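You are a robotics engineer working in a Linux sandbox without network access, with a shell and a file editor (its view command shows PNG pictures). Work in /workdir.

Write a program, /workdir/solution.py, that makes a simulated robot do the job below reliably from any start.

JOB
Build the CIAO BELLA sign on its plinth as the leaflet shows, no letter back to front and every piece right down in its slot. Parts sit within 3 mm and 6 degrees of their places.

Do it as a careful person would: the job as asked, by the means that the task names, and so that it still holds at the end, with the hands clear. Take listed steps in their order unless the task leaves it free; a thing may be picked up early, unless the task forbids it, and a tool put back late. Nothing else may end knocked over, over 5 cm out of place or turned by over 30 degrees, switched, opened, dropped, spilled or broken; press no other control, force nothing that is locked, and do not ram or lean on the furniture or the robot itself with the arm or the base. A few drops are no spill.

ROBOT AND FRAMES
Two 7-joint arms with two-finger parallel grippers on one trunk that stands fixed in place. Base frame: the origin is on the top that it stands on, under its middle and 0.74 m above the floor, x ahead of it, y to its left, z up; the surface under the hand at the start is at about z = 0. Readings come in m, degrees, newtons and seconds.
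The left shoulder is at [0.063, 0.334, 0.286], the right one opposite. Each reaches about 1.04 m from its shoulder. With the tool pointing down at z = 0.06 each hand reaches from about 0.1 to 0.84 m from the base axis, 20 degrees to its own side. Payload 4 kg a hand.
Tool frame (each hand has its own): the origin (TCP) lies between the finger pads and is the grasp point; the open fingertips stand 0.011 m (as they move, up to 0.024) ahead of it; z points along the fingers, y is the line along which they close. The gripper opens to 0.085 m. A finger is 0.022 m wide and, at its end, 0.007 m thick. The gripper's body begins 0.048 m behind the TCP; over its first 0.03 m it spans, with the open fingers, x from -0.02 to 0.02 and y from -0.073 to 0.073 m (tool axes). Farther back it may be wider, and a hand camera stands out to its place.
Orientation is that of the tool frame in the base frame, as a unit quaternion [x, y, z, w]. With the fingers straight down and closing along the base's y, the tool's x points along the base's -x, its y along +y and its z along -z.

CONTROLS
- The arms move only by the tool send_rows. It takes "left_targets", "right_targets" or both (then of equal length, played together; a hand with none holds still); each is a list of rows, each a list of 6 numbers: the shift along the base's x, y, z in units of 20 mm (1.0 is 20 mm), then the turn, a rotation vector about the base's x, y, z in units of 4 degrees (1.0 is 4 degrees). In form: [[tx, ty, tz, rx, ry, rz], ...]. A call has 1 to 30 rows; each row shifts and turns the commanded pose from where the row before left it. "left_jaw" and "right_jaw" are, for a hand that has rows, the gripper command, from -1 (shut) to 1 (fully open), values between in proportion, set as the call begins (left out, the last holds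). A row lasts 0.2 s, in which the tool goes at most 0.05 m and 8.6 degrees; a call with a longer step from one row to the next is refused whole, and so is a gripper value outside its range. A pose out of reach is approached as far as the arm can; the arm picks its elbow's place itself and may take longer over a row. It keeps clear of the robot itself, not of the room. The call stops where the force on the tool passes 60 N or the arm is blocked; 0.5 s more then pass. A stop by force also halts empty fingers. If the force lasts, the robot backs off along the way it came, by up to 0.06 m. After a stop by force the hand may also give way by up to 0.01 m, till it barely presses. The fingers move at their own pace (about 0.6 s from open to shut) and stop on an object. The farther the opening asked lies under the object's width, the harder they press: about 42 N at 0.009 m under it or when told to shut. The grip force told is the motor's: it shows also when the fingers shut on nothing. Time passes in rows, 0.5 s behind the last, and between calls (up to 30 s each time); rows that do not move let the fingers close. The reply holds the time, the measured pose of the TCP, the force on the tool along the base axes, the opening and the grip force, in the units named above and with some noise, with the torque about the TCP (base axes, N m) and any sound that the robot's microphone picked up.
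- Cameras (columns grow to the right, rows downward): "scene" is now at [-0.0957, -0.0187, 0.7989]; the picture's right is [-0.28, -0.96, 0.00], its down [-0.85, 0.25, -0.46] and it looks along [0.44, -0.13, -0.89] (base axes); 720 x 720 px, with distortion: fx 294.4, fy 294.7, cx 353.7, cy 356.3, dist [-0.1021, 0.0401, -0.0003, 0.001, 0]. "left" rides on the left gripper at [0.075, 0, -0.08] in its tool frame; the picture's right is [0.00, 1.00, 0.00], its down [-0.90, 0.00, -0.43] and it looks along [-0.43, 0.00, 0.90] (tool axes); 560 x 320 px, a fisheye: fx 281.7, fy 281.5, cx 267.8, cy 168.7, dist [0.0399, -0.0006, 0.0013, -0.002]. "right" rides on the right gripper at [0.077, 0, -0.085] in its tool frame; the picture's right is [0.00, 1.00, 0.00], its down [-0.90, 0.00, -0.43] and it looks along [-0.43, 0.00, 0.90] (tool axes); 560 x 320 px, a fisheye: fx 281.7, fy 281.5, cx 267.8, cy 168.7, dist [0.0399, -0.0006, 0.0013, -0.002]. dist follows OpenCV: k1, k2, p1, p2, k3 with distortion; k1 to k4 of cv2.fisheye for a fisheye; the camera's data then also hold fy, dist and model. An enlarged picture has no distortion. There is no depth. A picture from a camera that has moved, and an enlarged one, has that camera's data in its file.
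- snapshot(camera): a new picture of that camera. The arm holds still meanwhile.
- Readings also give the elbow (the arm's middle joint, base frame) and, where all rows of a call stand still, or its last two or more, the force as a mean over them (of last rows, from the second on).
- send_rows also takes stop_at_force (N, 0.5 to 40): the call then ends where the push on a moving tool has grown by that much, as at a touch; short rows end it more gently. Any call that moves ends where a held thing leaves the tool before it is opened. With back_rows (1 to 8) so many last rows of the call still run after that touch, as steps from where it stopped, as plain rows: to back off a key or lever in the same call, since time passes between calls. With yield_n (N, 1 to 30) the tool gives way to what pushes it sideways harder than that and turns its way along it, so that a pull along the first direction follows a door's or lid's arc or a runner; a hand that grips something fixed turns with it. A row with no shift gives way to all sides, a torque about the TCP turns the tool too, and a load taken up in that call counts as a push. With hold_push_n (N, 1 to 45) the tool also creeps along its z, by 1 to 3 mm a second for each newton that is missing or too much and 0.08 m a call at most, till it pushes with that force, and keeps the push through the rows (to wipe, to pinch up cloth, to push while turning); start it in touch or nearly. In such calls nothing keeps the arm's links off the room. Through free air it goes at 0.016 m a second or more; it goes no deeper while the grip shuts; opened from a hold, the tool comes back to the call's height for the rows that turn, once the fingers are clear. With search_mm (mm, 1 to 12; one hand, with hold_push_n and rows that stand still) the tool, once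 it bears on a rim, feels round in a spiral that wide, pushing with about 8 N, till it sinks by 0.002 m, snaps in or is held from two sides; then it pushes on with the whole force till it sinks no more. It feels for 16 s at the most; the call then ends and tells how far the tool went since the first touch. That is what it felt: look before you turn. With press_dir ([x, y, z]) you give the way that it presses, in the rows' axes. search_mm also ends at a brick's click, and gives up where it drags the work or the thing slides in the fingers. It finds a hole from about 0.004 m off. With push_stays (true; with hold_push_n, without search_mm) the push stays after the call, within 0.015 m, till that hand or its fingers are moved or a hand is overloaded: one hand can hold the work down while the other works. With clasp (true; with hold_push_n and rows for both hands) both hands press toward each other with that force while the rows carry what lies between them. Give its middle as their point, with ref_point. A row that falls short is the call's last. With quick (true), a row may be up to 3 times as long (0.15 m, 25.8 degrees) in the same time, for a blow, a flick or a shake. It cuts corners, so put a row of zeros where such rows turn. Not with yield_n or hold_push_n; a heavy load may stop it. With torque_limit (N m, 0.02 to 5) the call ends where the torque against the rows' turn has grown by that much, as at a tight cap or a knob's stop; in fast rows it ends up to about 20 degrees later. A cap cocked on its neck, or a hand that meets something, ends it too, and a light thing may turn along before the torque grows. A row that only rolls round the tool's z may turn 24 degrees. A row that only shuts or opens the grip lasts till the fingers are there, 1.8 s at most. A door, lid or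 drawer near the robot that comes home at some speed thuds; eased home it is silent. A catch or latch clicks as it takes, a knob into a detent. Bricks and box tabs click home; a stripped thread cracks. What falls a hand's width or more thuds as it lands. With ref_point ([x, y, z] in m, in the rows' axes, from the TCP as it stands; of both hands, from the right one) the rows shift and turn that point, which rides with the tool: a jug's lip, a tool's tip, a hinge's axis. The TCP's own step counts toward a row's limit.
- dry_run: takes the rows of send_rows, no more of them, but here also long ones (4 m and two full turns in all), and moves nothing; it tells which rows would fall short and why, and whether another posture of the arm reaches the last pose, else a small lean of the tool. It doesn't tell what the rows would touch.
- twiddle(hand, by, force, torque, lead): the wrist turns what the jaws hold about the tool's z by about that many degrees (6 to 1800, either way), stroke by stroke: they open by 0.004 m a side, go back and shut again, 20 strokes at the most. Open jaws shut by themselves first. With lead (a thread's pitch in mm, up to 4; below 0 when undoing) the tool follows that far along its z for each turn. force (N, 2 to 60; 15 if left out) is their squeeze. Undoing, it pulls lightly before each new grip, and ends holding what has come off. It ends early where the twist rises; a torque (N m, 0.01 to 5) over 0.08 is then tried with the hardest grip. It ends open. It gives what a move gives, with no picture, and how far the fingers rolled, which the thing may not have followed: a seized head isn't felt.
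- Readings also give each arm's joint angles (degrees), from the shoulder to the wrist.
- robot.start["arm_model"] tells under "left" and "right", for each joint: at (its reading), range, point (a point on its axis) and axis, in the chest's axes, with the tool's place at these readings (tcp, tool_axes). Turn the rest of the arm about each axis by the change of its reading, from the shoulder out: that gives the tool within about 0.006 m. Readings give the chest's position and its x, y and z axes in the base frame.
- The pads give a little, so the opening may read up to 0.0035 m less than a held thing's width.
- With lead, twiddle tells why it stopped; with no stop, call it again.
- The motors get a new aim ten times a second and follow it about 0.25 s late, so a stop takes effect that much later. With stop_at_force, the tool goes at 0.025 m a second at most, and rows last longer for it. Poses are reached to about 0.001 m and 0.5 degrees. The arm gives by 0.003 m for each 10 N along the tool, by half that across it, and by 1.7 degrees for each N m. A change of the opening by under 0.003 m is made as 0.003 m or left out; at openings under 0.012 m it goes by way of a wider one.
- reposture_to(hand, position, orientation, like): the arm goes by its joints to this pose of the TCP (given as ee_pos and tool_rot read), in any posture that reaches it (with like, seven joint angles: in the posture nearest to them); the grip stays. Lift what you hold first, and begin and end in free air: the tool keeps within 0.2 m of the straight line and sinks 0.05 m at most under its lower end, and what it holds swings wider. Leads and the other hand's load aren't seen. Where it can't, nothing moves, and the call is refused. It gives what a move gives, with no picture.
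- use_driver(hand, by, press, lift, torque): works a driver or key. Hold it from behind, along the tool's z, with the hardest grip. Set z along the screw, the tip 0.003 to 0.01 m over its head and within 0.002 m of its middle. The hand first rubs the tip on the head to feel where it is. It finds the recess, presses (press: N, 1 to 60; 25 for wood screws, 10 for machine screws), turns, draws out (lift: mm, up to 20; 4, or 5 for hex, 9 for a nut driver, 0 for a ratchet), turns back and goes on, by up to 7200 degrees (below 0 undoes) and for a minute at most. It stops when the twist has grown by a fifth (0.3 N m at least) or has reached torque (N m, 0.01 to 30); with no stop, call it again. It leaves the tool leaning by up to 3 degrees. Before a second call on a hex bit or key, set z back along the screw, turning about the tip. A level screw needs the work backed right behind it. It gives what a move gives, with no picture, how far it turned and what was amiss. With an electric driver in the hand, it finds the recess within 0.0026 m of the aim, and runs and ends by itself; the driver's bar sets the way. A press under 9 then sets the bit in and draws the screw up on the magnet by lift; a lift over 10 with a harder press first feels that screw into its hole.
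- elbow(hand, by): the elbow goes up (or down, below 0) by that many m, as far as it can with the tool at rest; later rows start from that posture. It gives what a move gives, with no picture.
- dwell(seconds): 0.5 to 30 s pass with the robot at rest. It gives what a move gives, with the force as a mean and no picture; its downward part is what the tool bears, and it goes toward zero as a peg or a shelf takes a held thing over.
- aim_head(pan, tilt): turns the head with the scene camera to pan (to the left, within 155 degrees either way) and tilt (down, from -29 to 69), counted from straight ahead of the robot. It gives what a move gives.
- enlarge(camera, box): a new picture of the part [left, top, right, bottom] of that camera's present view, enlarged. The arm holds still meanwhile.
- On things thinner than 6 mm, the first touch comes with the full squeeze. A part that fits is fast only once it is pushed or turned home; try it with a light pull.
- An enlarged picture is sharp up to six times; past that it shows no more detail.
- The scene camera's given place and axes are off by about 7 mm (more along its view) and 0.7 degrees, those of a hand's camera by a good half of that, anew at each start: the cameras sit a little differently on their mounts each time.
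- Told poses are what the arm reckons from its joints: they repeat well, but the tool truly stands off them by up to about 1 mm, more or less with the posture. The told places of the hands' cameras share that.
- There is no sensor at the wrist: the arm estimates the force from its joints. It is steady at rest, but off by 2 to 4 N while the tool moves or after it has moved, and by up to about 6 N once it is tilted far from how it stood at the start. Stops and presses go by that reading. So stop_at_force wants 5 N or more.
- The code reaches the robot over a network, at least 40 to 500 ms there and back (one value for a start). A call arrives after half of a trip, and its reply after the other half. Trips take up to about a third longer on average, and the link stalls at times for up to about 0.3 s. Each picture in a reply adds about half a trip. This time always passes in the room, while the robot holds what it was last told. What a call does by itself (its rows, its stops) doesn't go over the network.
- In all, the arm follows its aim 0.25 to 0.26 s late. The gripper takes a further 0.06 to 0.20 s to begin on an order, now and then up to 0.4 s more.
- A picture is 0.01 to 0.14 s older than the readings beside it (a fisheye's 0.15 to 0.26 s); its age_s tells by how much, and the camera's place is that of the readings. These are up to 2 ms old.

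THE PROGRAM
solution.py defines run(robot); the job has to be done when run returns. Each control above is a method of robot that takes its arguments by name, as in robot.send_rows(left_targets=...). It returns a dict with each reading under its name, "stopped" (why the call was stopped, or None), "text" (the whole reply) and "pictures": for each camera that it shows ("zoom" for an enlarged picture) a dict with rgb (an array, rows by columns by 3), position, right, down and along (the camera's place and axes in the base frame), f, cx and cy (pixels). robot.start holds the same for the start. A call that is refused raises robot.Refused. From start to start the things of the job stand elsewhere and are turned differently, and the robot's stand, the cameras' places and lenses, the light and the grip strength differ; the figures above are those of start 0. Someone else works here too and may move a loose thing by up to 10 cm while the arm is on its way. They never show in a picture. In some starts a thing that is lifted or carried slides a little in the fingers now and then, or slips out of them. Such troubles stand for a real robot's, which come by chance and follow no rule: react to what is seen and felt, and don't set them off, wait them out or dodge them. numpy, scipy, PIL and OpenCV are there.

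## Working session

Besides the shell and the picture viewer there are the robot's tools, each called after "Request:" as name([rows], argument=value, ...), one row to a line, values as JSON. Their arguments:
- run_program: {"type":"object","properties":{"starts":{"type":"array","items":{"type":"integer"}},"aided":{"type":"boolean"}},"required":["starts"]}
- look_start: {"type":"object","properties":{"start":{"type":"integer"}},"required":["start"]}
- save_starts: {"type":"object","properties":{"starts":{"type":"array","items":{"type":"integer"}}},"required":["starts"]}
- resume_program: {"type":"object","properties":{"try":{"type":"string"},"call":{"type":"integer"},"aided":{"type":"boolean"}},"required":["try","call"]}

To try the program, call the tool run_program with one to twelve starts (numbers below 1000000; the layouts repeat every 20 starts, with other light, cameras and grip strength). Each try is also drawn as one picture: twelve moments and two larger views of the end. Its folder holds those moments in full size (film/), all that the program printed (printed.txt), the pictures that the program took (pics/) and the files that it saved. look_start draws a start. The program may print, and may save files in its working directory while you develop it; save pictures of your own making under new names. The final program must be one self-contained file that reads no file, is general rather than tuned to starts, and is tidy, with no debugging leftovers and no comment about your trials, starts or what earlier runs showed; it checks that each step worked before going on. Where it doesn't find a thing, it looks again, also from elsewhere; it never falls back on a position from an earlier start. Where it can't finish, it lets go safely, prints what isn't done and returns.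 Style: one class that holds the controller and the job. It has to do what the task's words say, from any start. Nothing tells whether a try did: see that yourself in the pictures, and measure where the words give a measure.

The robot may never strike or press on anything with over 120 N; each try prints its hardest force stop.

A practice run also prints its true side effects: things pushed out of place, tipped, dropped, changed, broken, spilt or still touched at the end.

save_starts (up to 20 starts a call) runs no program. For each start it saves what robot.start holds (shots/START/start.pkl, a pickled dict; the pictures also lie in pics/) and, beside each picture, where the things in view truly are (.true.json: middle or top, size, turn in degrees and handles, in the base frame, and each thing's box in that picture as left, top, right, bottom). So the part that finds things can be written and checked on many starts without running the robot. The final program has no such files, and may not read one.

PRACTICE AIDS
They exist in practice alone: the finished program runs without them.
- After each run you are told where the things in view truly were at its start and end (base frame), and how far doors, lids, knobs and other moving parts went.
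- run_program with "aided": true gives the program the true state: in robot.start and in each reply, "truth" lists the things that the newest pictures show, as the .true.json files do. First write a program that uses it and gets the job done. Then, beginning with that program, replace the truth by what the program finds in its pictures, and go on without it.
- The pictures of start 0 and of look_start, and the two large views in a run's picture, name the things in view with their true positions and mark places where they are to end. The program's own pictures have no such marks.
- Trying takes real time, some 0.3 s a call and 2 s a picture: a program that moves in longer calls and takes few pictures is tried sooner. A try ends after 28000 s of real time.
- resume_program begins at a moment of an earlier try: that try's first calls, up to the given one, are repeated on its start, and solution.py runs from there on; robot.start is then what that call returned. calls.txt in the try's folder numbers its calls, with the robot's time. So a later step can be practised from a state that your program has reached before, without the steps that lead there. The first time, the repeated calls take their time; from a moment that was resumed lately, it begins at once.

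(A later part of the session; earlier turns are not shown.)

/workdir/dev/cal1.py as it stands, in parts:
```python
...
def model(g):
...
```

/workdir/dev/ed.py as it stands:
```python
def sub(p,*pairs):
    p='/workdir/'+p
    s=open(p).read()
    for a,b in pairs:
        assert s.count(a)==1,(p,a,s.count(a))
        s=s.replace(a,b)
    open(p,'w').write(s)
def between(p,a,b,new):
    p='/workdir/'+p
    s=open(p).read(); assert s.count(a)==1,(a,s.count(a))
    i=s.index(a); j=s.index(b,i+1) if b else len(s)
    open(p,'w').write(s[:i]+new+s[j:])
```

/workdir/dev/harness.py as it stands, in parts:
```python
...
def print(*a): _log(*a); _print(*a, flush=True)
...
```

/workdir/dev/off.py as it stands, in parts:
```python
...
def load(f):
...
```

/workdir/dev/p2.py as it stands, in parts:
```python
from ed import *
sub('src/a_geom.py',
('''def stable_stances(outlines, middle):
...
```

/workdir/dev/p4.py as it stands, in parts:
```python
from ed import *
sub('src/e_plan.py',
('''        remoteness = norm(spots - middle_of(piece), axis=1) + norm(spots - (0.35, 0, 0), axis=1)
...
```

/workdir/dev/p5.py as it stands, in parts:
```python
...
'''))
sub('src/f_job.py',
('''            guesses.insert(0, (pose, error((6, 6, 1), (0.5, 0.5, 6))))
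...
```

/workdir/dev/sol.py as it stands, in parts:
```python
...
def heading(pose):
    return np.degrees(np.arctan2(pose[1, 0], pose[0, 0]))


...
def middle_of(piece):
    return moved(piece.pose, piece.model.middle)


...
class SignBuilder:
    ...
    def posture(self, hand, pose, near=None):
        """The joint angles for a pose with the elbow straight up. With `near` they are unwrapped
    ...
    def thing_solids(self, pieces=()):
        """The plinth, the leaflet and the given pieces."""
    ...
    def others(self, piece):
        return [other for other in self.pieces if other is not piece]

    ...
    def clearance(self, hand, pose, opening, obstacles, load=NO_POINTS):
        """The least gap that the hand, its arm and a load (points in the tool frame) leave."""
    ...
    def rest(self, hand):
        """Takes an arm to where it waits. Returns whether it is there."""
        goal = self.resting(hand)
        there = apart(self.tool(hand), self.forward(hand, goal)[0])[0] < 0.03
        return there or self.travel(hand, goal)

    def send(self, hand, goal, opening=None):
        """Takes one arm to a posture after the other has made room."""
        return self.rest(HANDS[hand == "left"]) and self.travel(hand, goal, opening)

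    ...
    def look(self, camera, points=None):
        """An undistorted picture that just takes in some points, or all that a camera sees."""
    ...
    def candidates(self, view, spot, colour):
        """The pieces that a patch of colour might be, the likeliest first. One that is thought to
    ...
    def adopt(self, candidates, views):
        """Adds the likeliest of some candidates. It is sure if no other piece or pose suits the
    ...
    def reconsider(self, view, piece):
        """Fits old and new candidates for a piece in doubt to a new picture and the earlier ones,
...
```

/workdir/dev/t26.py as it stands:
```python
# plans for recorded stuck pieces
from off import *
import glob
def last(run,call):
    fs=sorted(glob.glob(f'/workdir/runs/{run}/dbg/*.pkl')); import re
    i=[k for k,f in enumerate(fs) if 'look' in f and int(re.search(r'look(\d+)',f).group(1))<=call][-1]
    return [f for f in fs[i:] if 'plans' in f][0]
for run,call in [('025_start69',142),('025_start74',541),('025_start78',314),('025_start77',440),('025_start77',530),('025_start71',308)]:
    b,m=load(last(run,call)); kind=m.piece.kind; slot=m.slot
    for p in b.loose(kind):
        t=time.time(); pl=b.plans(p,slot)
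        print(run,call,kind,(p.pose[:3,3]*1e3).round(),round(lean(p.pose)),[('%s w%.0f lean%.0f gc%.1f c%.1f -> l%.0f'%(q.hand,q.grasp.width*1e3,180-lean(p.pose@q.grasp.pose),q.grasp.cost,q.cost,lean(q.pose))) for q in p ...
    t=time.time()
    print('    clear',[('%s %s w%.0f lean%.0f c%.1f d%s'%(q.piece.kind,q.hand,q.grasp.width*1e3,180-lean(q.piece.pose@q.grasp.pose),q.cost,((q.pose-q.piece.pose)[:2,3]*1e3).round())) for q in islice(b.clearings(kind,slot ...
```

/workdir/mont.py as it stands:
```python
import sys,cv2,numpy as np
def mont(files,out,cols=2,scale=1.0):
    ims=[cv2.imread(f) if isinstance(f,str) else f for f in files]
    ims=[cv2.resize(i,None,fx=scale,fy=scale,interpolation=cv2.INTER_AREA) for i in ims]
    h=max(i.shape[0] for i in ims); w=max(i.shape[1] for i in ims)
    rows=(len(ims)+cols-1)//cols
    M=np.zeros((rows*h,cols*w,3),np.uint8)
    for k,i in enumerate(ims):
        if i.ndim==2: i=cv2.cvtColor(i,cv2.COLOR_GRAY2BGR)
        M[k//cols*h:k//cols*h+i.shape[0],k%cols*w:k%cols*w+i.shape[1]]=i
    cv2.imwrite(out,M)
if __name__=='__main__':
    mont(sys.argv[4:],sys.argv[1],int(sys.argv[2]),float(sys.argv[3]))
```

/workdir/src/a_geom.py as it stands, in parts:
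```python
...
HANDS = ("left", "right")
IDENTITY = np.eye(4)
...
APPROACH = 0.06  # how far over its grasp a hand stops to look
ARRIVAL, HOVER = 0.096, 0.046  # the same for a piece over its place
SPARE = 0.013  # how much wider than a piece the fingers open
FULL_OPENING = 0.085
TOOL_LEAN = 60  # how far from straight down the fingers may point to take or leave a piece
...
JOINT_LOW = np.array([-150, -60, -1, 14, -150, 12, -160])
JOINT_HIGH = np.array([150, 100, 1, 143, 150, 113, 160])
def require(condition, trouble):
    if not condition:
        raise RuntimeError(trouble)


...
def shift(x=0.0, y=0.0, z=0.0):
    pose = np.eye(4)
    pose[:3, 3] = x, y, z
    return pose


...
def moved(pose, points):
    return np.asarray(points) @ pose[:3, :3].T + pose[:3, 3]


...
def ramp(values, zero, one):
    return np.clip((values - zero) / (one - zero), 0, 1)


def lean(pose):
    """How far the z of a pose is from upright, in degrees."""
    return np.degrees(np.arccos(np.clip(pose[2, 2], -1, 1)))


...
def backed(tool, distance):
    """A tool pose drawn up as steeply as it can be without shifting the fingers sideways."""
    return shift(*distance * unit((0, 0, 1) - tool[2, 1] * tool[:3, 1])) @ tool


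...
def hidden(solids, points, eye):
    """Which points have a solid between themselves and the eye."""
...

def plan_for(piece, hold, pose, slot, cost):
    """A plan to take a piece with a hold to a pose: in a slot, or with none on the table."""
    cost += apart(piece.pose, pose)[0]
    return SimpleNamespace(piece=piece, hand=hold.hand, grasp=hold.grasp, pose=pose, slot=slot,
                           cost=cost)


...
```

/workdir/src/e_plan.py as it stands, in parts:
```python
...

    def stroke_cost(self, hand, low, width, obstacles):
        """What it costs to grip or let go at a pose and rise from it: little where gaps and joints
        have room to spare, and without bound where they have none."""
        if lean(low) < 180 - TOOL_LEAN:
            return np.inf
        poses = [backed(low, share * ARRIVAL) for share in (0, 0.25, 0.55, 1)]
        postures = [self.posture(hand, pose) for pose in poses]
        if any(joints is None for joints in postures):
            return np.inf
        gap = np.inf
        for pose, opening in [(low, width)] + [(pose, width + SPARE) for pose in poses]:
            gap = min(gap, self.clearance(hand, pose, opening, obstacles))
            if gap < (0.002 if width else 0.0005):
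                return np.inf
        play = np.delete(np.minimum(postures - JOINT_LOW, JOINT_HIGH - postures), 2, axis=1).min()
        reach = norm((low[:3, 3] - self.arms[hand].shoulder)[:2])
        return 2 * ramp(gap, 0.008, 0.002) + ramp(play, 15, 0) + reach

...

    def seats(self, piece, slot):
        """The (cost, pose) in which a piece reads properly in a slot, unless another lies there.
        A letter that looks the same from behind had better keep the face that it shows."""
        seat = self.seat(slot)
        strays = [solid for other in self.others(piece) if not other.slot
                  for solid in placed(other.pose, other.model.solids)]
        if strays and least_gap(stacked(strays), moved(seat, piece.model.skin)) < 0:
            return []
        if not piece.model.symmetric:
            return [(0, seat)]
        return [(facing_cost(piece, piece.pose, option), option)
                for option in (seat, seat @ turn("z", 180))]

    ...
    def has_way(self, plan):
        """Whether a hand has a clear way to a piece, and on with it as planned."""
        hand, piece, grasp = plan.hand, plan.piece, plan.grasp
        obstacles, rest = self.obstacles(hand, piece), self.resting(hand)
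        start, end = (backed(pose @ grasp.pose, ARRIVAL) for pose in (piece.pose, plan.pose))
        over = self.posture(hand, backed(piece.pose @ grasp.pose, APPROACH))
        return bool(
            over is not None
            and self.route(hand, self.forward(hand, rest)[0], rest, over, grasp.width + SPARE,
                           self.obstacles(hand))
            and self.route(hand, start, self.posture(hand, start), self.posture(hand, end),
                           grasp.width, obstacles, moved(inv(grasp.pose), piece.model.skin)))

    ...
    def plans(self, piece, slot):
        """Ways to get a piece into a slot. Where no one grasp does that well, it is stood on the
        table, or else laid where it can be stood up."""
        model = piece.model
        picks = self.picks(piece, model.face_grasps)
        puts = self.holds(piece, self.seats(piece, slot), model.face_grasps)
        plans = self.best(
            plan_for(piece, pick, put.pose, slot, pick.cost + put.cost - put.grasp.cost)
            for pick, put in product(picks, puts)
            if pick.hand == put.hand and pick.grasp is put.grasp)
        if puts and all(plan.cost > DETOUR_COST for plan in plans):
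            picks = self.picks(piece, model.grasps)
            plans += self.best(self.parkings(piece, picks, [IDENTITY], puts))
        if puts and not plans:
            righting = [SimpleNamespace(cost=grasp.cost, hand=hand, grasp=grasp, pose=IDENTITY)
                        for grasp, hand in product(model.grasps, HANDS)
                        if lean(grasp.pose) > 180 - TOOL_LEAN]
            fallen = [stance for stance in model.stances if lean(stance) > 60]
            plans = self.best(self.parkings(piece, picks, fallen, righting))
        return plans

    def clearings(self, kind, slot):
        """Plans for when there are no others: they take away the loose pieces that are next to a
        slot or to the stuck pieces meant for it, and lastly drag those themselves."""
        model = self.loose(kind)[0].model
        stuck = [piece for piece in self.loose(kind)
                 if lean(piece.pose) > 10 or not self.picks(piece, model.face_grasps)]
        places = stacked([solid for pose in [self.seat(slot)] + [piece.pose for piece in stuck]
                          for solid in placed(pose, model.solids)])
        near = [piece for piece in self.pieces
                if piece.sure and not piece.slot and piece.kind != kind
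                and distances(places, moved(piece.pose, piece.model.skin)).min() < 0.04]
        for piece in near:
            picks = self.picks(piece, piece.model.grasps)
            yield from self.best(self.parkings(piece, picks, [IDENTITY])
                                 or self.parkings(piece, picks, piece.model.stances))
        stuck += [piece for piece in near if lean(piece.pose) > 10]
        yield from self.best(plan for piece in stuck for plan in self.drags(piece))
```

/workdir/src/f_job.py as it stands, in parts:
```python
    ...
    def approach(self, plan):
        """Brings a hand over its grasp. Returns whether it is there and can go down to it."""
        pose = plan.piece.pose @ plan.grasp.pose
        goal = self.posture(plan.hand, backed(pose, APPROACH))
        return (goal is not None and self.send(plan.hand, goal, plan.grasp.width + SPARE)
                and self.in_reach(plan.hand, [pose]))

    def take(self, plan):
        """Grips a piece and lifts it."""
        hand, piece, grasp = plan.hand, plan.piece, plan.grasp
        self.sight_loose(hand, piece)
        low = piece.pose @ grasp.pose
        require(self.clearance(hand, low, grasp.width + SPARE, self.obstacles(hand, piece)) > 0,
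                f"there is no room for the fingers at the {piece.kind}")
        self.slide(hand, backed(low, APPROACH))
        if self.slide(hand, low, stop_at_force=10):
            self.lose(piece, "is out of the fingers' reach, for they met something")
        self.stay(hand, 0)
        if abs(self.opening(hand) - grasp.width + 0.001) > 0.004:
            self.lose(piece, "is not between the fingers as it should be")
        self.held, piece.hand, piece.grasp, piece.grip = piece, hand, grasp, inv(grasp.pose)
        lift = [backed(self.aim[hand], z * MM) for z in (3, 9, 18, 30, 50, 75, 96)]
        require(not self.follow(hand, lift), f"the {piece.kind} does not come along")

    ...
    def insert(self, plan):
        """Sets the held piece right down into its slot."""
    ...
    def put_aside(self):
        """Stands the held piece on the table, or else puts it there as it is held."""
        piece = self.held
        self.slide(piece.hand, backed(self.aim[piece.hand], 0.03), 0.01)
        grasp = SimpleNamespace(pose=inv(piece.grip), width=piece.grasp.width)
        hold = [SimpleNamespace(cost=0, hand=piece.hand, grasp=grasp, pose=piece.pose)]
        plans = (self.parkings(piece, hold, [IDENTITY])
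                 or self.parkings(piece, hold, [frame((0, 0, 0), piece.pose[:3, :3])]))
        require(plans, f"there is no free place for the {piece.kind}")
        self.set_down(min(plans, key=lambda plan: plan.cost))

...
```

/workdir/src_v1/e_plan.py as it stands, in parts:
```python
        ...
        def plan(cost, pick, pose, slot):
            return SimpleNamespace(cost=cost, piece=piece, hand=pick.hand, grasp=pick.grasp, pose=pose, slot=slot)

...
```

```bash
cd /workdir && python - <<'P'
import sys; sys.path.insert(0,'dev')
from ed import *
sub('src/a_geom.py',
('''SPARE = 0.013  # how much wider than a piece the fingers open
''','''SPARE, TIGHT_SPARE = 0.013, 0.006  # how much wider than a piece the fingers open
'''),
('''    return SimpleNamespace(piece=piece, hand=hold.hand, grasp=hold.grasp, pose=pose, slot=slot,
                           cost=cost)
''','''    return SimpleNamespace(piece=piece, hand=hold.hand, grasp=hold.grasp, spare=hold.spare,
                           pose=pose, slot=slot, cost=cost)
'''),
('''def plan_for(piece, hold, pose, slot, cost):''','''def gap_needed(width, spare):
    """The gap that the fingers have to leave round them. In a tight place they may cut into the
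    solids a little, which are larger than the things."""
    return -0.0025 if spare < SPARE else 0.002 if width else 0.0005


def hold_with(hand, grasp, pose, cost, spare=SPARE):
    return SimpleNamespace(hand=hand, grasp=grasp, pose=pose, cost=cost, spare=spare)


def plan_for(piece, hold, pose, slot, cost):'''))
between('src/e_plan.py','    def stroke_cost(self','    def seats(self','''    def stroke_cost(self, hand, low, width, obstacles, spare=SPARE):
        """What it costs to grip or let go at a pose and rise from it: little where gaps and joints
        have room to spare, and without bound where they have none."""
        if lean(low) < 180 - TOOL_LEAN:
            return np.inf
        poses = [backed(low, share * ARRIVAL) for share in (0, 0.25, 0.55, 1)]
        postures = [self.posture(hand, pose) for pose in poses]
        if any(joints is None for joints in postures):
            return np.inf
        gap = np.inf
        for pose, opening in [(low, width)] + [(pose, width + spare) for pose in poses]:
            gap = min(gap, self.clearance(hand, pose, opening, obstacles))
            if gap < gap_needed(width, spare):
                return np.inf
        play = np.delete(np.minimum(postures - JOINT_LOW, JOINT_HIGH - postures), 2, axis=1).min()
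        reach = norm((low[:3, 3] - self.arms[hand].shoulder)[:2])
        return 2 * ramp(gap, 0.008, 0.002) + 5 * ramp(gap, 0.002, -0.003) + ramp(play, 15, 0) + reach

    def holds(self, piece, options, grasps, spare=SPARE):
        """The ways in which a hand can hold a piece in one of some (cost, pose), cheapest first."""
        holds = []
        for hand in HANDS:
            obstacles = self.obstacles(hand, piece)
            for grasp, (cost, pose) in product(grasps, options):
                cost += self.stroke_cost(hand, pose @ grasp.pose, grasp.width, obstacles, spare)
                if cost < np.inf:
                    holds.append(hold_with(hand, grasp, pose, cost + grasp.cost, spare))
        return sorted(holds, key=lambda hold: hold.cost)

    def picks(self, piece, grasps, spare=SPARE):
        """The holds that take a piece from where it is; those cost more whose camera is kept
        from seeing it."""
        holds = self.holds(piece, [(0, piece.pose)], grasps, spare)
        body, things = moved(shift(z=0.003) @ piece.pose, piece.model.skin), self.thing_solids()
        for hold in holds:
            eye = backed(piece.pose @ hold.grasp.pose, APPROACH) @ self.camera_mount[hold.hand]
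            hold.cost += 4 * hidden(things, body, eye[:3, 3]).mean()
        return sorted(holds, key=lambda hold: hold.cost)

    def any_picks(self, piece):
        """The holds that take a piece in whatever way, with a tight fit if there are no others."""
        grasps = piece.model.grasps
        return self.picks(piece, grasps) or self.picks(piece, grasps, TIGHT_SPARE)

''')
sub('src/e_plan.py',
('''            picks = self.picks(piece, model.grasps)
''','''            picks = self.any_picks(piece)
'''),
('''            picks = self.picks(piece, piece.model.grasps)
''','''            picks = self.any_picks(piece)
'''),
('''            righting = [SimpleNamespace(cost=grasp.cost, hand=hand, grasp=grasp, pose=IDENTITY)
''','''            righting = [hold_with(hand, grasp, IDENTITY, grasp.cost)
'''),
('''rest, over, grasp.width + SPARE,
                           self.obstacles(hand))''','''rest, over, grasp.width + plan.spare,
                           self.obstacles(hand))'''))
sub('src/f_job.py',
('''self.send(plan.hand, goal, plan.grasp.width + SPARE)''','''self.send(plan.hand, goal, plan.grasp.width + plan.spare)'''),
('''        require(self.clearance(hand, low, grasp.width + SPARE, self.obstacles(hand, piece)) > 0,
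                f"there''','''        gap = self.clearance(hand, low, grasp.width + plan.spare, self.obstacles(hand, piece))
        require(gap > gap_needed(grasp.width, plan.spare) - 0.002,
                f"there'''),
('''        hold = [SimpleNamespace(cost=0, hand=piece.hand, grasp=grasp, pose=piece.pose)]
''','''        hold = [hold_with(piece.hand, grasp, piece.pose, 0)]
'''))
P
./build.sh; awk 'length>100' src/*.py; cd dev && sed -i "s/'%s w%.0f lean%.0f gc%.1f c%.1f -> l%.0f'%(q.hand,/'%s sp%.0f w%.0f lean%.0f gc%.1f c%.1f -> l%.0f'%(q.hand,q.spare*1e3,/" t26.py && python t26.py
```

```text
        return 2 * ramp(gap, 0.008, 0.002) + 5 * ramp(gap, 0.002, -0.003) + ramp(play, 15, 0) + reach
025_start69 142 pink L [383. 284.  20.] 0 [] 0s
025_start69 142 pink L [284. -65.  38.] 28 ['right sp6 w16 lean4 gc1.1 c7.5 -> l0', 'right sp6 w16 lean4 gc1.1 c7.6 -> l0'] 5s
    clear ['pink L right w0 lean0 c-2.0 d[-52. -30.]', 'pink L right w0 lean0 c-1.3 d[-30. -52.]', 'pink L right w0 lean0 c-1.1 d[-60.  -0.]'] 6s
025_start74 541 pink L [246. -41.  43.] 26 ['left sp6 w16 lean26 gc0.4 c10.5 -> l0', 'left sp6 w16 lean26 gc0.4 c10.5 -> l0'] 4s
    clear [] 3s
025_start78 314 pink L [ 285. -227.   20.] 0 [] 0s
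025_start78 314 pink L [281.  27.  35.] 90 ['left sp6 w33 lean1 gc2.0 c11.4 -> l90', 'left sp6 w33 lean1 gc2.0 c11.5 -> l90'] 7s
    clear ['pink L left w0 lean0 c-2.1 d[-121.  -70.]', 'pink L left w0 lean0 c-1.9 d[-120.   -0.]', 'pink L left w0 lean0 c-1.3 d[-20. -35.]'] 10s
025_start77 440 blue O [329.  29.  26.] 94 [] 5s
    clear ['blue O left w0 lean25 c-1.1 d[17. 10.]', 'blue O left w0 lean25 c-0.9 d[20. 35.]', 'blue O left w0 lean25 c-0.6 d[20. -0.]'] 5s
025_start77 530 blue O [354.  38.   9.] 91 [] 3s
    clear ['blue O left w0 lean0 c-2.2 d[ 40. -69.]', 'blue O left w0 lean0 c-2.2 d[40. -0.]', 'blue O left w0 lean0 c-1.9 d[ 35. -20.]'] 8s
025_start71 308 pink L [232. 447.  46.] 121 [] 27s
    clear ['pink L left w0 lean25 c-2.1 d[52. 30.]', 'pink L left w0 lean25 c-1.8 d[30. 52.]', 'pink L left w0 lean25 c-1.5 d[-70. 122.]'] 2s
```

```bash
cd /workdir/dev && cat > t28.py <<'P'
# multi-view identification on recorded drops: t28.py RUNDIR...
from off import *
import glob,re,os
def pc(p): return '%s%s (%.0f %.0f %.0f) h%.0f l%.0f d%.2f s%.2f riv %s'%(p.kind,'' if p.sure else '?',*middle_of(p)*1e3,heading(p.pose),lean(p.pose),p.doubt,p.shown,[round(float(r.doubt),2) for r in p.rivals])
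for d in sys.argv[1:]:
    log=open(d+'/log.txt').read().split('\n'); fs=sorted(glob.glob(d+'/dbg/*.pkl'))
    looks={int(re.search(r'look(\d+)',f).group(1)):f for f in fs if 'look' in f}
    for i,l in enumerate(log):
        if 'slipped out' not in l: continue
        kind=re.search(r'the (.*) slipped',l).group(1); c0=int(l[1:].split()[0]); rest=log[i+1:]
        tr=[x for x in rest[:6] if 'TRUTH' in x]
        end=next((j for j,x in enumerate(rest) if 'APPROACH' in x),len(rest)); rest=rest[:end]
        recs=[]
        for x in rest:
            m=re.search(r'rec upright (\w+) (\d+) \[(.*?)\] (\w+)',x)
            if m and m.group(4)==kind.split()[0] and int(m.group(2)) not in [r[0] for r in recs]: recs.append((int(m.group(2)),np.array(m.group(3).split(),float)))
        if not recs: continue
        old=[x for x in rest if '  + ' in x]
        if len(old)==1 and 'scene' in old[0] and os.environ.get('HARD'): continue
        print('==',d[-11:],c0,kind,tr[0].split('TRUTH')[1] if tr else '','| old looks',len(old)); t=time.time()
        piece=None
        for n,(call,spot) in enumerate(recs[:6]):
            b2,m=load(looks[call]); v=m.view
            if n==0: b=b2; b.pieces=[p for p in b.pieces if p.sure]
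            b.pieces=[p for p in b.pieces if p.sure]; k=len(b.pieces)
            if piece: b.reconsider(v,piece)
            how='pool'
            if len(b.pieces)==k:
                c=b.candidates(v,spot,kind.split()[0]); how='new '
                if c: b.adopt(c,[v])
            piece=b.pieces[-1]; print('   ',call,v.camera,how,pc(piece),'%.0fs'%(time.time()-t),flush=True)
            if piece.sure: break
P
(HARD=1 python t28.py ../runs/025_start{65,66,67,69,70,71} > /tmp/o1.txt 2>&1 &) ; HARD=1 python t28.py ../runs/025_start{73,74,75,77,78,79} > /tmp/o2.txt 2>&1; sleep 20; cat /tmp/o1.txt /tmp/o2.txt
```

```text
Still running in the background as job /tmp/bash_jobs.1000/1546974050b9 (pid 9585).
```

```bash
cd /workdir; cat /tmp/bash_jobs.1000/1546974050b9/rc 2>/dev/null; echo ---; tail -60 /tmp/o1.txt; echo ---; tail -60 /tmp/o2.txt; awk 'length>100{print FILENAME": "FNR}' src/*.py; wc -l src/*.py; cat dev/harness.py
```

```text
---
== 025_start66 142 pink L  pink l letter [0.319, 0.019, 0.018] 31.0 | old looks 2
    149 scene new  pink L? (319 25 13) h31 l72 d0.12 s1.00 riv [0.38, 0.47] 22s
    156 left pool pink L (316 25 17) h31 l72 d0.07 s1.00 riv [0.45, 0.46] 51s
== 025_start66 631 yellow lemon  wooden lemon [0.122, -0.522, 0.009] -113.0 | old looks 3
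    641 right new  yellow lemon? (114 -520 9) h68 l91 d0.29 s0.47 riv [0.52, 0.75] 13s
    649 right pool yellow lemon (114 -520 8) h68 l91 d0.18 s0.94 riv [0.55, 0.6] 33s
== 025_start69 122 pink L  pink l letter [0.282, -0.052, 0.066] -90.0 | old looks 3
    131 scene new  pink L? (285 -49 68) h-90 l27 d0.08 s0.98 riv [0.49, 0.52] 20s
    137 right pool pink L (283 -48 72) h-90 l27 d0.10 s0.98 riv [0.64, 0.74] 50s
== 025_start69 348 pink L  pink l letter [0.218, -0.086, 0.023] -68.0 | old looks 2
    355 scene new  pink L? (213 -89 16) h-68 l107 d0.20 s1.00 riv [0.45, 0.56] 22s
    362 right pool pink L (211 -89 20) h-68 l108 d0.11 s1.00 riv [0.46, 0.48] 50s
== 025_start69 514 blue C  blue c letter [0.337, 0.014, 0.124] -90.0 | old looks 2
    521 scene new  blue C? (342 12 124) h-90 l21 d0.14 s0.99 riv [0.57, 0.58] 24s
    531 left pool blue C (338 12 131) h-90 l21 d0.11 s0.98 riv [0.34, 0.58] 64s
== 025_start69 621 blue O  blue o letter [0.375, 0.012, 0.024] 90.0 | old looks 15
    633 right new  blue O? (376 15 36) h92 l21 d0.31 s0.73 riv [0.4, 0.45] 13s
    670 left pool blue O (375 20 27) h-89 l101 d0.34 s0.74 riv [0.44, 0.45] 44s
== 025_start71 127 pink L  pink l letter [0.275, 0.027, 0.058] -90.0 | old looks 23
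    136 scene new  pink L? (277 24 62) h-91 l23 d0.13 s1.00 riv [0.5, 0.51] 22s
    147 left pool pink L (275 24 66) h-91 l23 d0.11 s1.00 riv [0.45, 0.51] 57s
== 025_start71 293 pink L  pink l letter [0.223, 0.466, 0.034] -67.0 | old looks 2
    301 scene new  pink L? (222 472 31) h-66 l120 d0.18 s0.58 riv [0.45, 0.57] 22s
    307 left pool pink L (221 471 32) h-67 l121 d0.17 s1.00 riv [0.52, 0.55] 42s
== 025_start71 619 yellow lemon  wooden lemon [0.225, 0.084, 0.031] 169.0 | old looks 3
    626 scene new  yellow lemon? (236 82 37) h-9 l52 d0.36 s0.81 riv [0.41, 0.42] 14s
    633 left pool yellow lemon (232 82 35) h-12 l66 d0.20 s0.87 riv [0.54, 0.56] 48s
---
== 025_start73 195 pink A  pink a letter [0.293, -0.193, 0.054] -89.0 | old looks 2
    204 scene new  pink A? (296 -197 53) h91 l26 d0.13 s1.00 riv [0.43, 0.46] 13s
    211 right pool pink A (292 -195 62) h92 l26 d0.10 s1.00 riv [0.62, 0.64] 38s
== 025_start74 220 pink L  pink l letter [0.236, -0.04, 0.064] -89.0 | old looks 6
    226 scene new  pink L? (221 -33 70) h83 l51 d0.35 s0.27 riv [0.4, 0.4] 20s
    229 right pool pink L? (239 -11 36) h113 l119 d0.35 s0.35 riv [0.43, 0.44] 56s
    241 right new  pink L? (261 -4 57) h68 l0 d0.39 s0.28 riv [0.43, 0.43] 120s
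    246 right new  pink L? (208 -26 48) h-93 l0 d0.27 s0.25 riv [0.27, 0.28] 177s
    253 right pool pink L? (231 -39 71) h-89 l19 d0.23 s0.64 riv [0.28, 0.31] 216s
    257 right pool pink L (233 -39 72) h-90 l27 d0.21 s0.65 riv [0.42, 0.47] 261s
== 025_start74 592 blue C  blue c letter [0.287, -0.035, 0.124] -90.0 | old looks 2
    599 scene new  blue C? (292 -38 123) h-90 l21 d0.12 s0.98 riv [0.57, 0.57] 25s
    610 right pool blue C (288 -38 130) h-90 l21 d0.06 s0.98 riv [0.52, 0.58] 58s
== 025_start75 116 pink E  pink e letter [0.286, 0.371, 0.041] -146.0 | old looks 9
    125 scene new  pink E? (298 372 34) h-147 l108 d0.16 s0.55 riv [0.43, 0.53] 22s
    131 left pool pink E? (295 370 39) h-145 l109 d0.26 s0.54 riv [0.6, 0.73] 60s
    136 left pool pink E? (295 370 39) h-147 l109 d0.26 s0.54 riv [0.58, 0.86] 103s
    141 left pool pink E (294 370 39) h-147 l109 d0.26 s0.83 riv [0.51, 0.62] 152s
== 025_start75 348 pink E  pink e letter [0.408, -0.005, 0.009] -26.0 | old looks 2
    362 right new  pink E (413 2 8) h-26 l91 d0.22 s0.97 riv [0.49, 0.5] 24s
== 025_start75 427 pink L  pink l letter [0.275, 0.029, 0.059] -90.0 | old looks 3
    436 scene new  pink L? (278 26 63) h-90 l19 d0.15 s0.97 riv [0.5, 0.52] 24s
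    442 left pool pink L (276 26 67) h-90 l19 d0.17 s0.97 riv [0.62, 0.62] 60s
== 025_start77 366 blue O  blue o letter [0.33, 0.054, 0.024] 90.0 | old looks 10
    381 right new  blue O? (330 63 40) h93 l17 d0.43 s0.89 riv [0.54, 0.54] 13s
src/e_plan.py: 20
   713 src/a_geom.py
   273 src/b_motion.py
   381 src/c_vision.py
   289 src/d_search.py
   196 src/e_plan.py
   272 src/f_job.py
  2124 total


# ---------------------------------------------------------------- development harness
import pickle as _pk, time as _time, os as _os, functools as _ft, traceback as _tb, random as _rnd
np.set_printoptions(precision=3, suppress=True, linewidth=170)
_os.makedirs('dbg', exist_ok=True)
_S = SimpleNamespace(b=None, n=0, t0=_time.time(), calls=0, cpu0=_time.process_time(), views=[], rgb={}, truth=None, limit=1500)
_print = print; _LOG = open('log.txt', 'w')
def _log(*a): _print('[%d %.0fs]' % (_S.calls, _S.b.state.get('clock', 0)), *a, flush=True, file=_LOG)
def print(*a): _log(*a); _print(*a, flush=True)
def _p(pose): return '(%.1f %.1f %.1f h%.1f l%.1f)' % (*(pose[:3, 3] * 1e3), heading(pose), lean(pose))
def _pc(p): return '%s%s %s d%.2f s%.2f' % (p.kind, '' if p.sure else '?', _p(p.pose), getattr(p, 'doubt', -1), getattr(p, 'shown', -1))
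class _Abort(Exception): pass
class _Robot:
    def __init__(s, r): s._r = r; s.start = r.start; s.Refused = r.Refused
    def __getattr__(s, name):
        def call(**k):
            _S.calls += 1
            if _S.b and _S.b.state['clock'] > _S.limit: raise _Abort('time limit of the harness')
            try: r = getattr(s._r, name)(**k)
            except s.Refused as e: _log('REFUSED', name, e); raise
            if name == 'dry_run' and 'fall short' in r['text']: _log('dry', r['text'][:260])
            if r.get('stopped') and 'changed by as much' not in r['stopped']: _log('stop:', r['stopped'][:110])
            if 'truth' in r: _S.truth = r['truth']
            if name == 'elbow': _log('elbow', k, r[k['hand'] + '_joint angles'], r[k['hand'] + '_elbow'], r['clock'])
            return r
        return call
def _dump(b, tag, **more):
    _S.n += 1
    d = {k: v for k, v in vars(b).items() if k not in ('robot', 'troubles', 'skins', 'models', 'arms', 'wide')}
    d['state'] = {k: v for k, v in b.state.items() if k != 'pictures'}
    d['lens'] = {c: {k: v for k, v in l.items() if k != 'rgb'} for c, l in b.lens.items()}
    models = {id(m): s for s, m in b.models.items()}
    class P(_pk.Pickler):
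        def persistent_id(s, o):
            if id(o) in models: return ('model', models[id(o)])
            if isinstance(o, np.ndarray) and o.ndim == 3 and id(o) in _S.rgb: return ('rgb', _S.rgb[id(o)][0])
            for v in _S.views:
                if o is v.grey: return ('grey', _S.rgb[id(v.rgb)][0])
            if isinstance(o, np.ndarray) and o.ndim == 3 and o.size > 500000: return ('none', 0)
    with open('dbg/%03d_%s.pkl' % (_S.n, tag), 'wb') as f: P(f).dump((d, more))
def _wrap(name):
    def deco(f):
        old = getattr(SignBuilder, name)
        setattr(SignBuilder, name, lambda self, *a, **k: f(self, _ft.partial(old, self, *a, **k), *a, **k))
    return deco
@_wrap('look')
def _(b, go, *a, **k):
    v = go(); v.call = _S.calls; name = 'v%03d' % _S.calls
    cv2.imwrite('dbg/%s.png' % name, v.rgb[..., ::-1].round().astype(np.uint8))
    _S.rgb[id(v.rgb)] = (name, v.rgb); _S.views = _S.views[-8:] + [v]
    for key in [k for k in _S.rgb if not any(id(w.rgb) == k for w in _S.views)]: del _S.rgb[key]
    _dump(b, 'look%03d' % _S.calls, view=v, truth=_S.truth)
    return v
@_wrap('recognise')
def _(b, go, view, spot, kinds, att):
    r = sorted(go(), key=lambda p: p.doubt)
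    if r and (r[0].doubt > CLEAR_DOUBT or att != 'upright'): _log('  rec', att, view.camera, view.call, spot, ' | '.join('%s h%.0f l%.0f d%.2f' % (p.kind, heading(p.pose), lean(p.pose), p.doubt) for p in r[:3]))
    return r
@_wrap('identify')
def _(b, go, view, *a):
    old = list(b.pieces); go(); new = [p for p in b.pieces if not any(p is o for o in old)]
    _log('  +', view.camera, *[_pc(p) + ' %s' % (p.slot or '',) for p in new])
    if new and not (new[0].sure and lean(new[0].pose) < 3): _dump(b, 'ident', piece=new[0], views=[view], args=a)
@_wrap('forget')
def _(b, go, p):
    if p is not None: _log('  forget', _pc(p))
    go()
@_wrap('anywhere')
def _(b, go, view, pairs, *a):
    r = go(); _S.any = getattr(_S, 'any', []) + ['%s %.2f' % (_p(r[0]), r[1])]; return r
@_wrap('survey')
def _(b, go):
    _S.any = []
    try: return go()
    finally: _log('survey', *_S.any)
@_wrap('find_holders')
def _(b, go, view):
    old = b.holders; go()
    if len(old) != len(b.holders) or any(min(apart(o, n)[0] for n in b.holders) > .012 for o in old): _log('holders', view.camera, *map(_p, b.holders))
@_wrap('inspect')
def _(b, go, target, *a):
    _log('inspect', target); return go()
@_wrap('calibrate')
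def _(b, go):
    _log('table', b.table, 'plinth', _p(b.plinth.pose)); go()
    _log('calibrated', _p(b.plinth.pose), *['%s %s' % (c, (to_twist(e.pose) * 1e3).round(1)) for c, e in b.camera_error.items()])
    V = _S.views[-8:]; _log('   ', *['%s %.2f' % (v.camera[0], b.agreement(v, b.plinth)) for v in V]); _dump(b, 'cal', views=V)
@_wrap('plans')
def _(b, go, piece, slot):
    t = _time.process_time(); r = go()
    if not r or _time.process_time() - t > 4: _log('plans', len(r), 'cpu %.0f' % (_time.process_time() - t), _pc(piece)); _dump(b, 'plans', piece=piece, slot=slot, views=_S.views[-1:])
    return r
@_wrap('has_way')
def _(b, go, plan):
    r = go()
    if not r: _log('no way', plan.hand)
    return r
@_wrap('approach')
def _(b, go, plan):
    r = go(); _log('APPROACH', r, _pc(plan.piece), plan.hand, 'lean %.0f w%.0f cost %.1f' % (180 - lean(plan.piece.pose @ plan.grasp.pose), plan.grasp.width * 1e3, plan.cost), plan.slot or _p(plan.pose), b.joints(plan.hand).round()); return r
@_wrap('travel')
def _(b, go, hand, goal, *a):
    r = go()
    if not r: _log('travel failed', hand, goal.round(), b.joints(hand).round(), _p(b.tool(hand))); _dump(b, 'travel', hand=hand, goal=goal, views=_S.views[-1:])
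    return r
@_wrap('reposture')
def _(b, go, hand, goal):
    q = b.joints(hand); r = go(); _log('reposture', hand, r, q.round(), '->', goal.round()); return r
@_wrap('sight_loose')
def _(b, go, hand, piece):
    old = piece.pose
    try: go()
    finally: _log('  loose', _pc(piece), 'moved', (to_twist(inv(old) @ piece.pose)[:3] * 1e3).round(1)); _dump(b, 'loose', piece=piece, views=_S.views[-1:], old=old)
@_wrap('sight_held')
def _(b, go, slot=None):
    piece = b.held; hand = piece.hand; old = piece.grip; pl = b.plinth.pose
    try: return go()
    finally:
        d = to_twist(inv(old) @ inv(b.tool(hand)) @ piece.pose); t = ''
        if slot:
            t = 'in slot %s plinth moved %s agree %s' % (_p(inv(b.seat(slot)) @ piece.pose), (to_twist(inv(pl @ slot_pose(*slot)) @ b.seat(slot))[:3] * 1e3).round(1), np.round([b.agreement(v, b.plinth) for v in _S.views[-2:]], 2))
        _log('  held d%.2f slid' % getattr(piece, 'doubt', -1), (d[:3] * 1e3).round(1), np.degrees(d[3:]).round(1), t); _dump(b, 'held', piece=piece, views=_S.views[-2:], slot=slot, hand=hand, old=old)
@_wrap('follow')
def _(b, go, hand, path, opening=None, **o):
    t = b.state['clock']; r = go()
    if (o and (r or 'hold_push_n' in o or o['stop_at_force'] != 10 or b.opening(hand) < .005)) or opening == 0: _log('  follow', *o.values(), 'STOP' * bool(r), 'off', ((b.tool(hand) - path[-1])[:3, 3] * 1e3).round(1), 'F', b.state[hand + '_ft_force'], 'w', b.opening(hand), b.state[hand + '_finger_force'], '%.1fs' % (b.state['clock'] - t))
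    return r
@_wrap('take_stock')
def _(b, go):
    _S.chk = []; go()
    if _S.chk: _log('  check', *_S.chk)
@_wrap('check_seated')
def _(b, go, view, p):
    s = p.slot; go(); _S.chk.append('%s%.2f' % (p.kind.split()[1][0], p.doubt))
    if not p.slot: _log('  UNSEATED', _pc(p), _p(inv(b.seat(s)) @ p.pose)); _dump(b, 'check', views=[view], piece=p)
@_wrap('shows_plinth')
def _(b, go, view):
    r = go()
    if not r: _log('  plinth not shown %.2f' % b.agreement(view, b.plinth))
    return r
@_wrap('attempt')
def _(b, go, step, *a):
    def logged(*a):
        try: step(*a)
        except (ValueError, cv2.error): _log('BUG', _tb.format_exc()); raise
    return go.func(b, logged, *a)
def experiment(b): b.build()
def run(robot):
    b = _S.b = SignBuilder(_Robot(robot))
    try: experiment(b)
    except Exception: _log(_tb.format_exc()); print(_tb.format_exc()[-330:])
    print('real %.0f s, cpu %.0f s' % (_time.time() - _S.t0, _time.process_time() - _S.cpu0))
```

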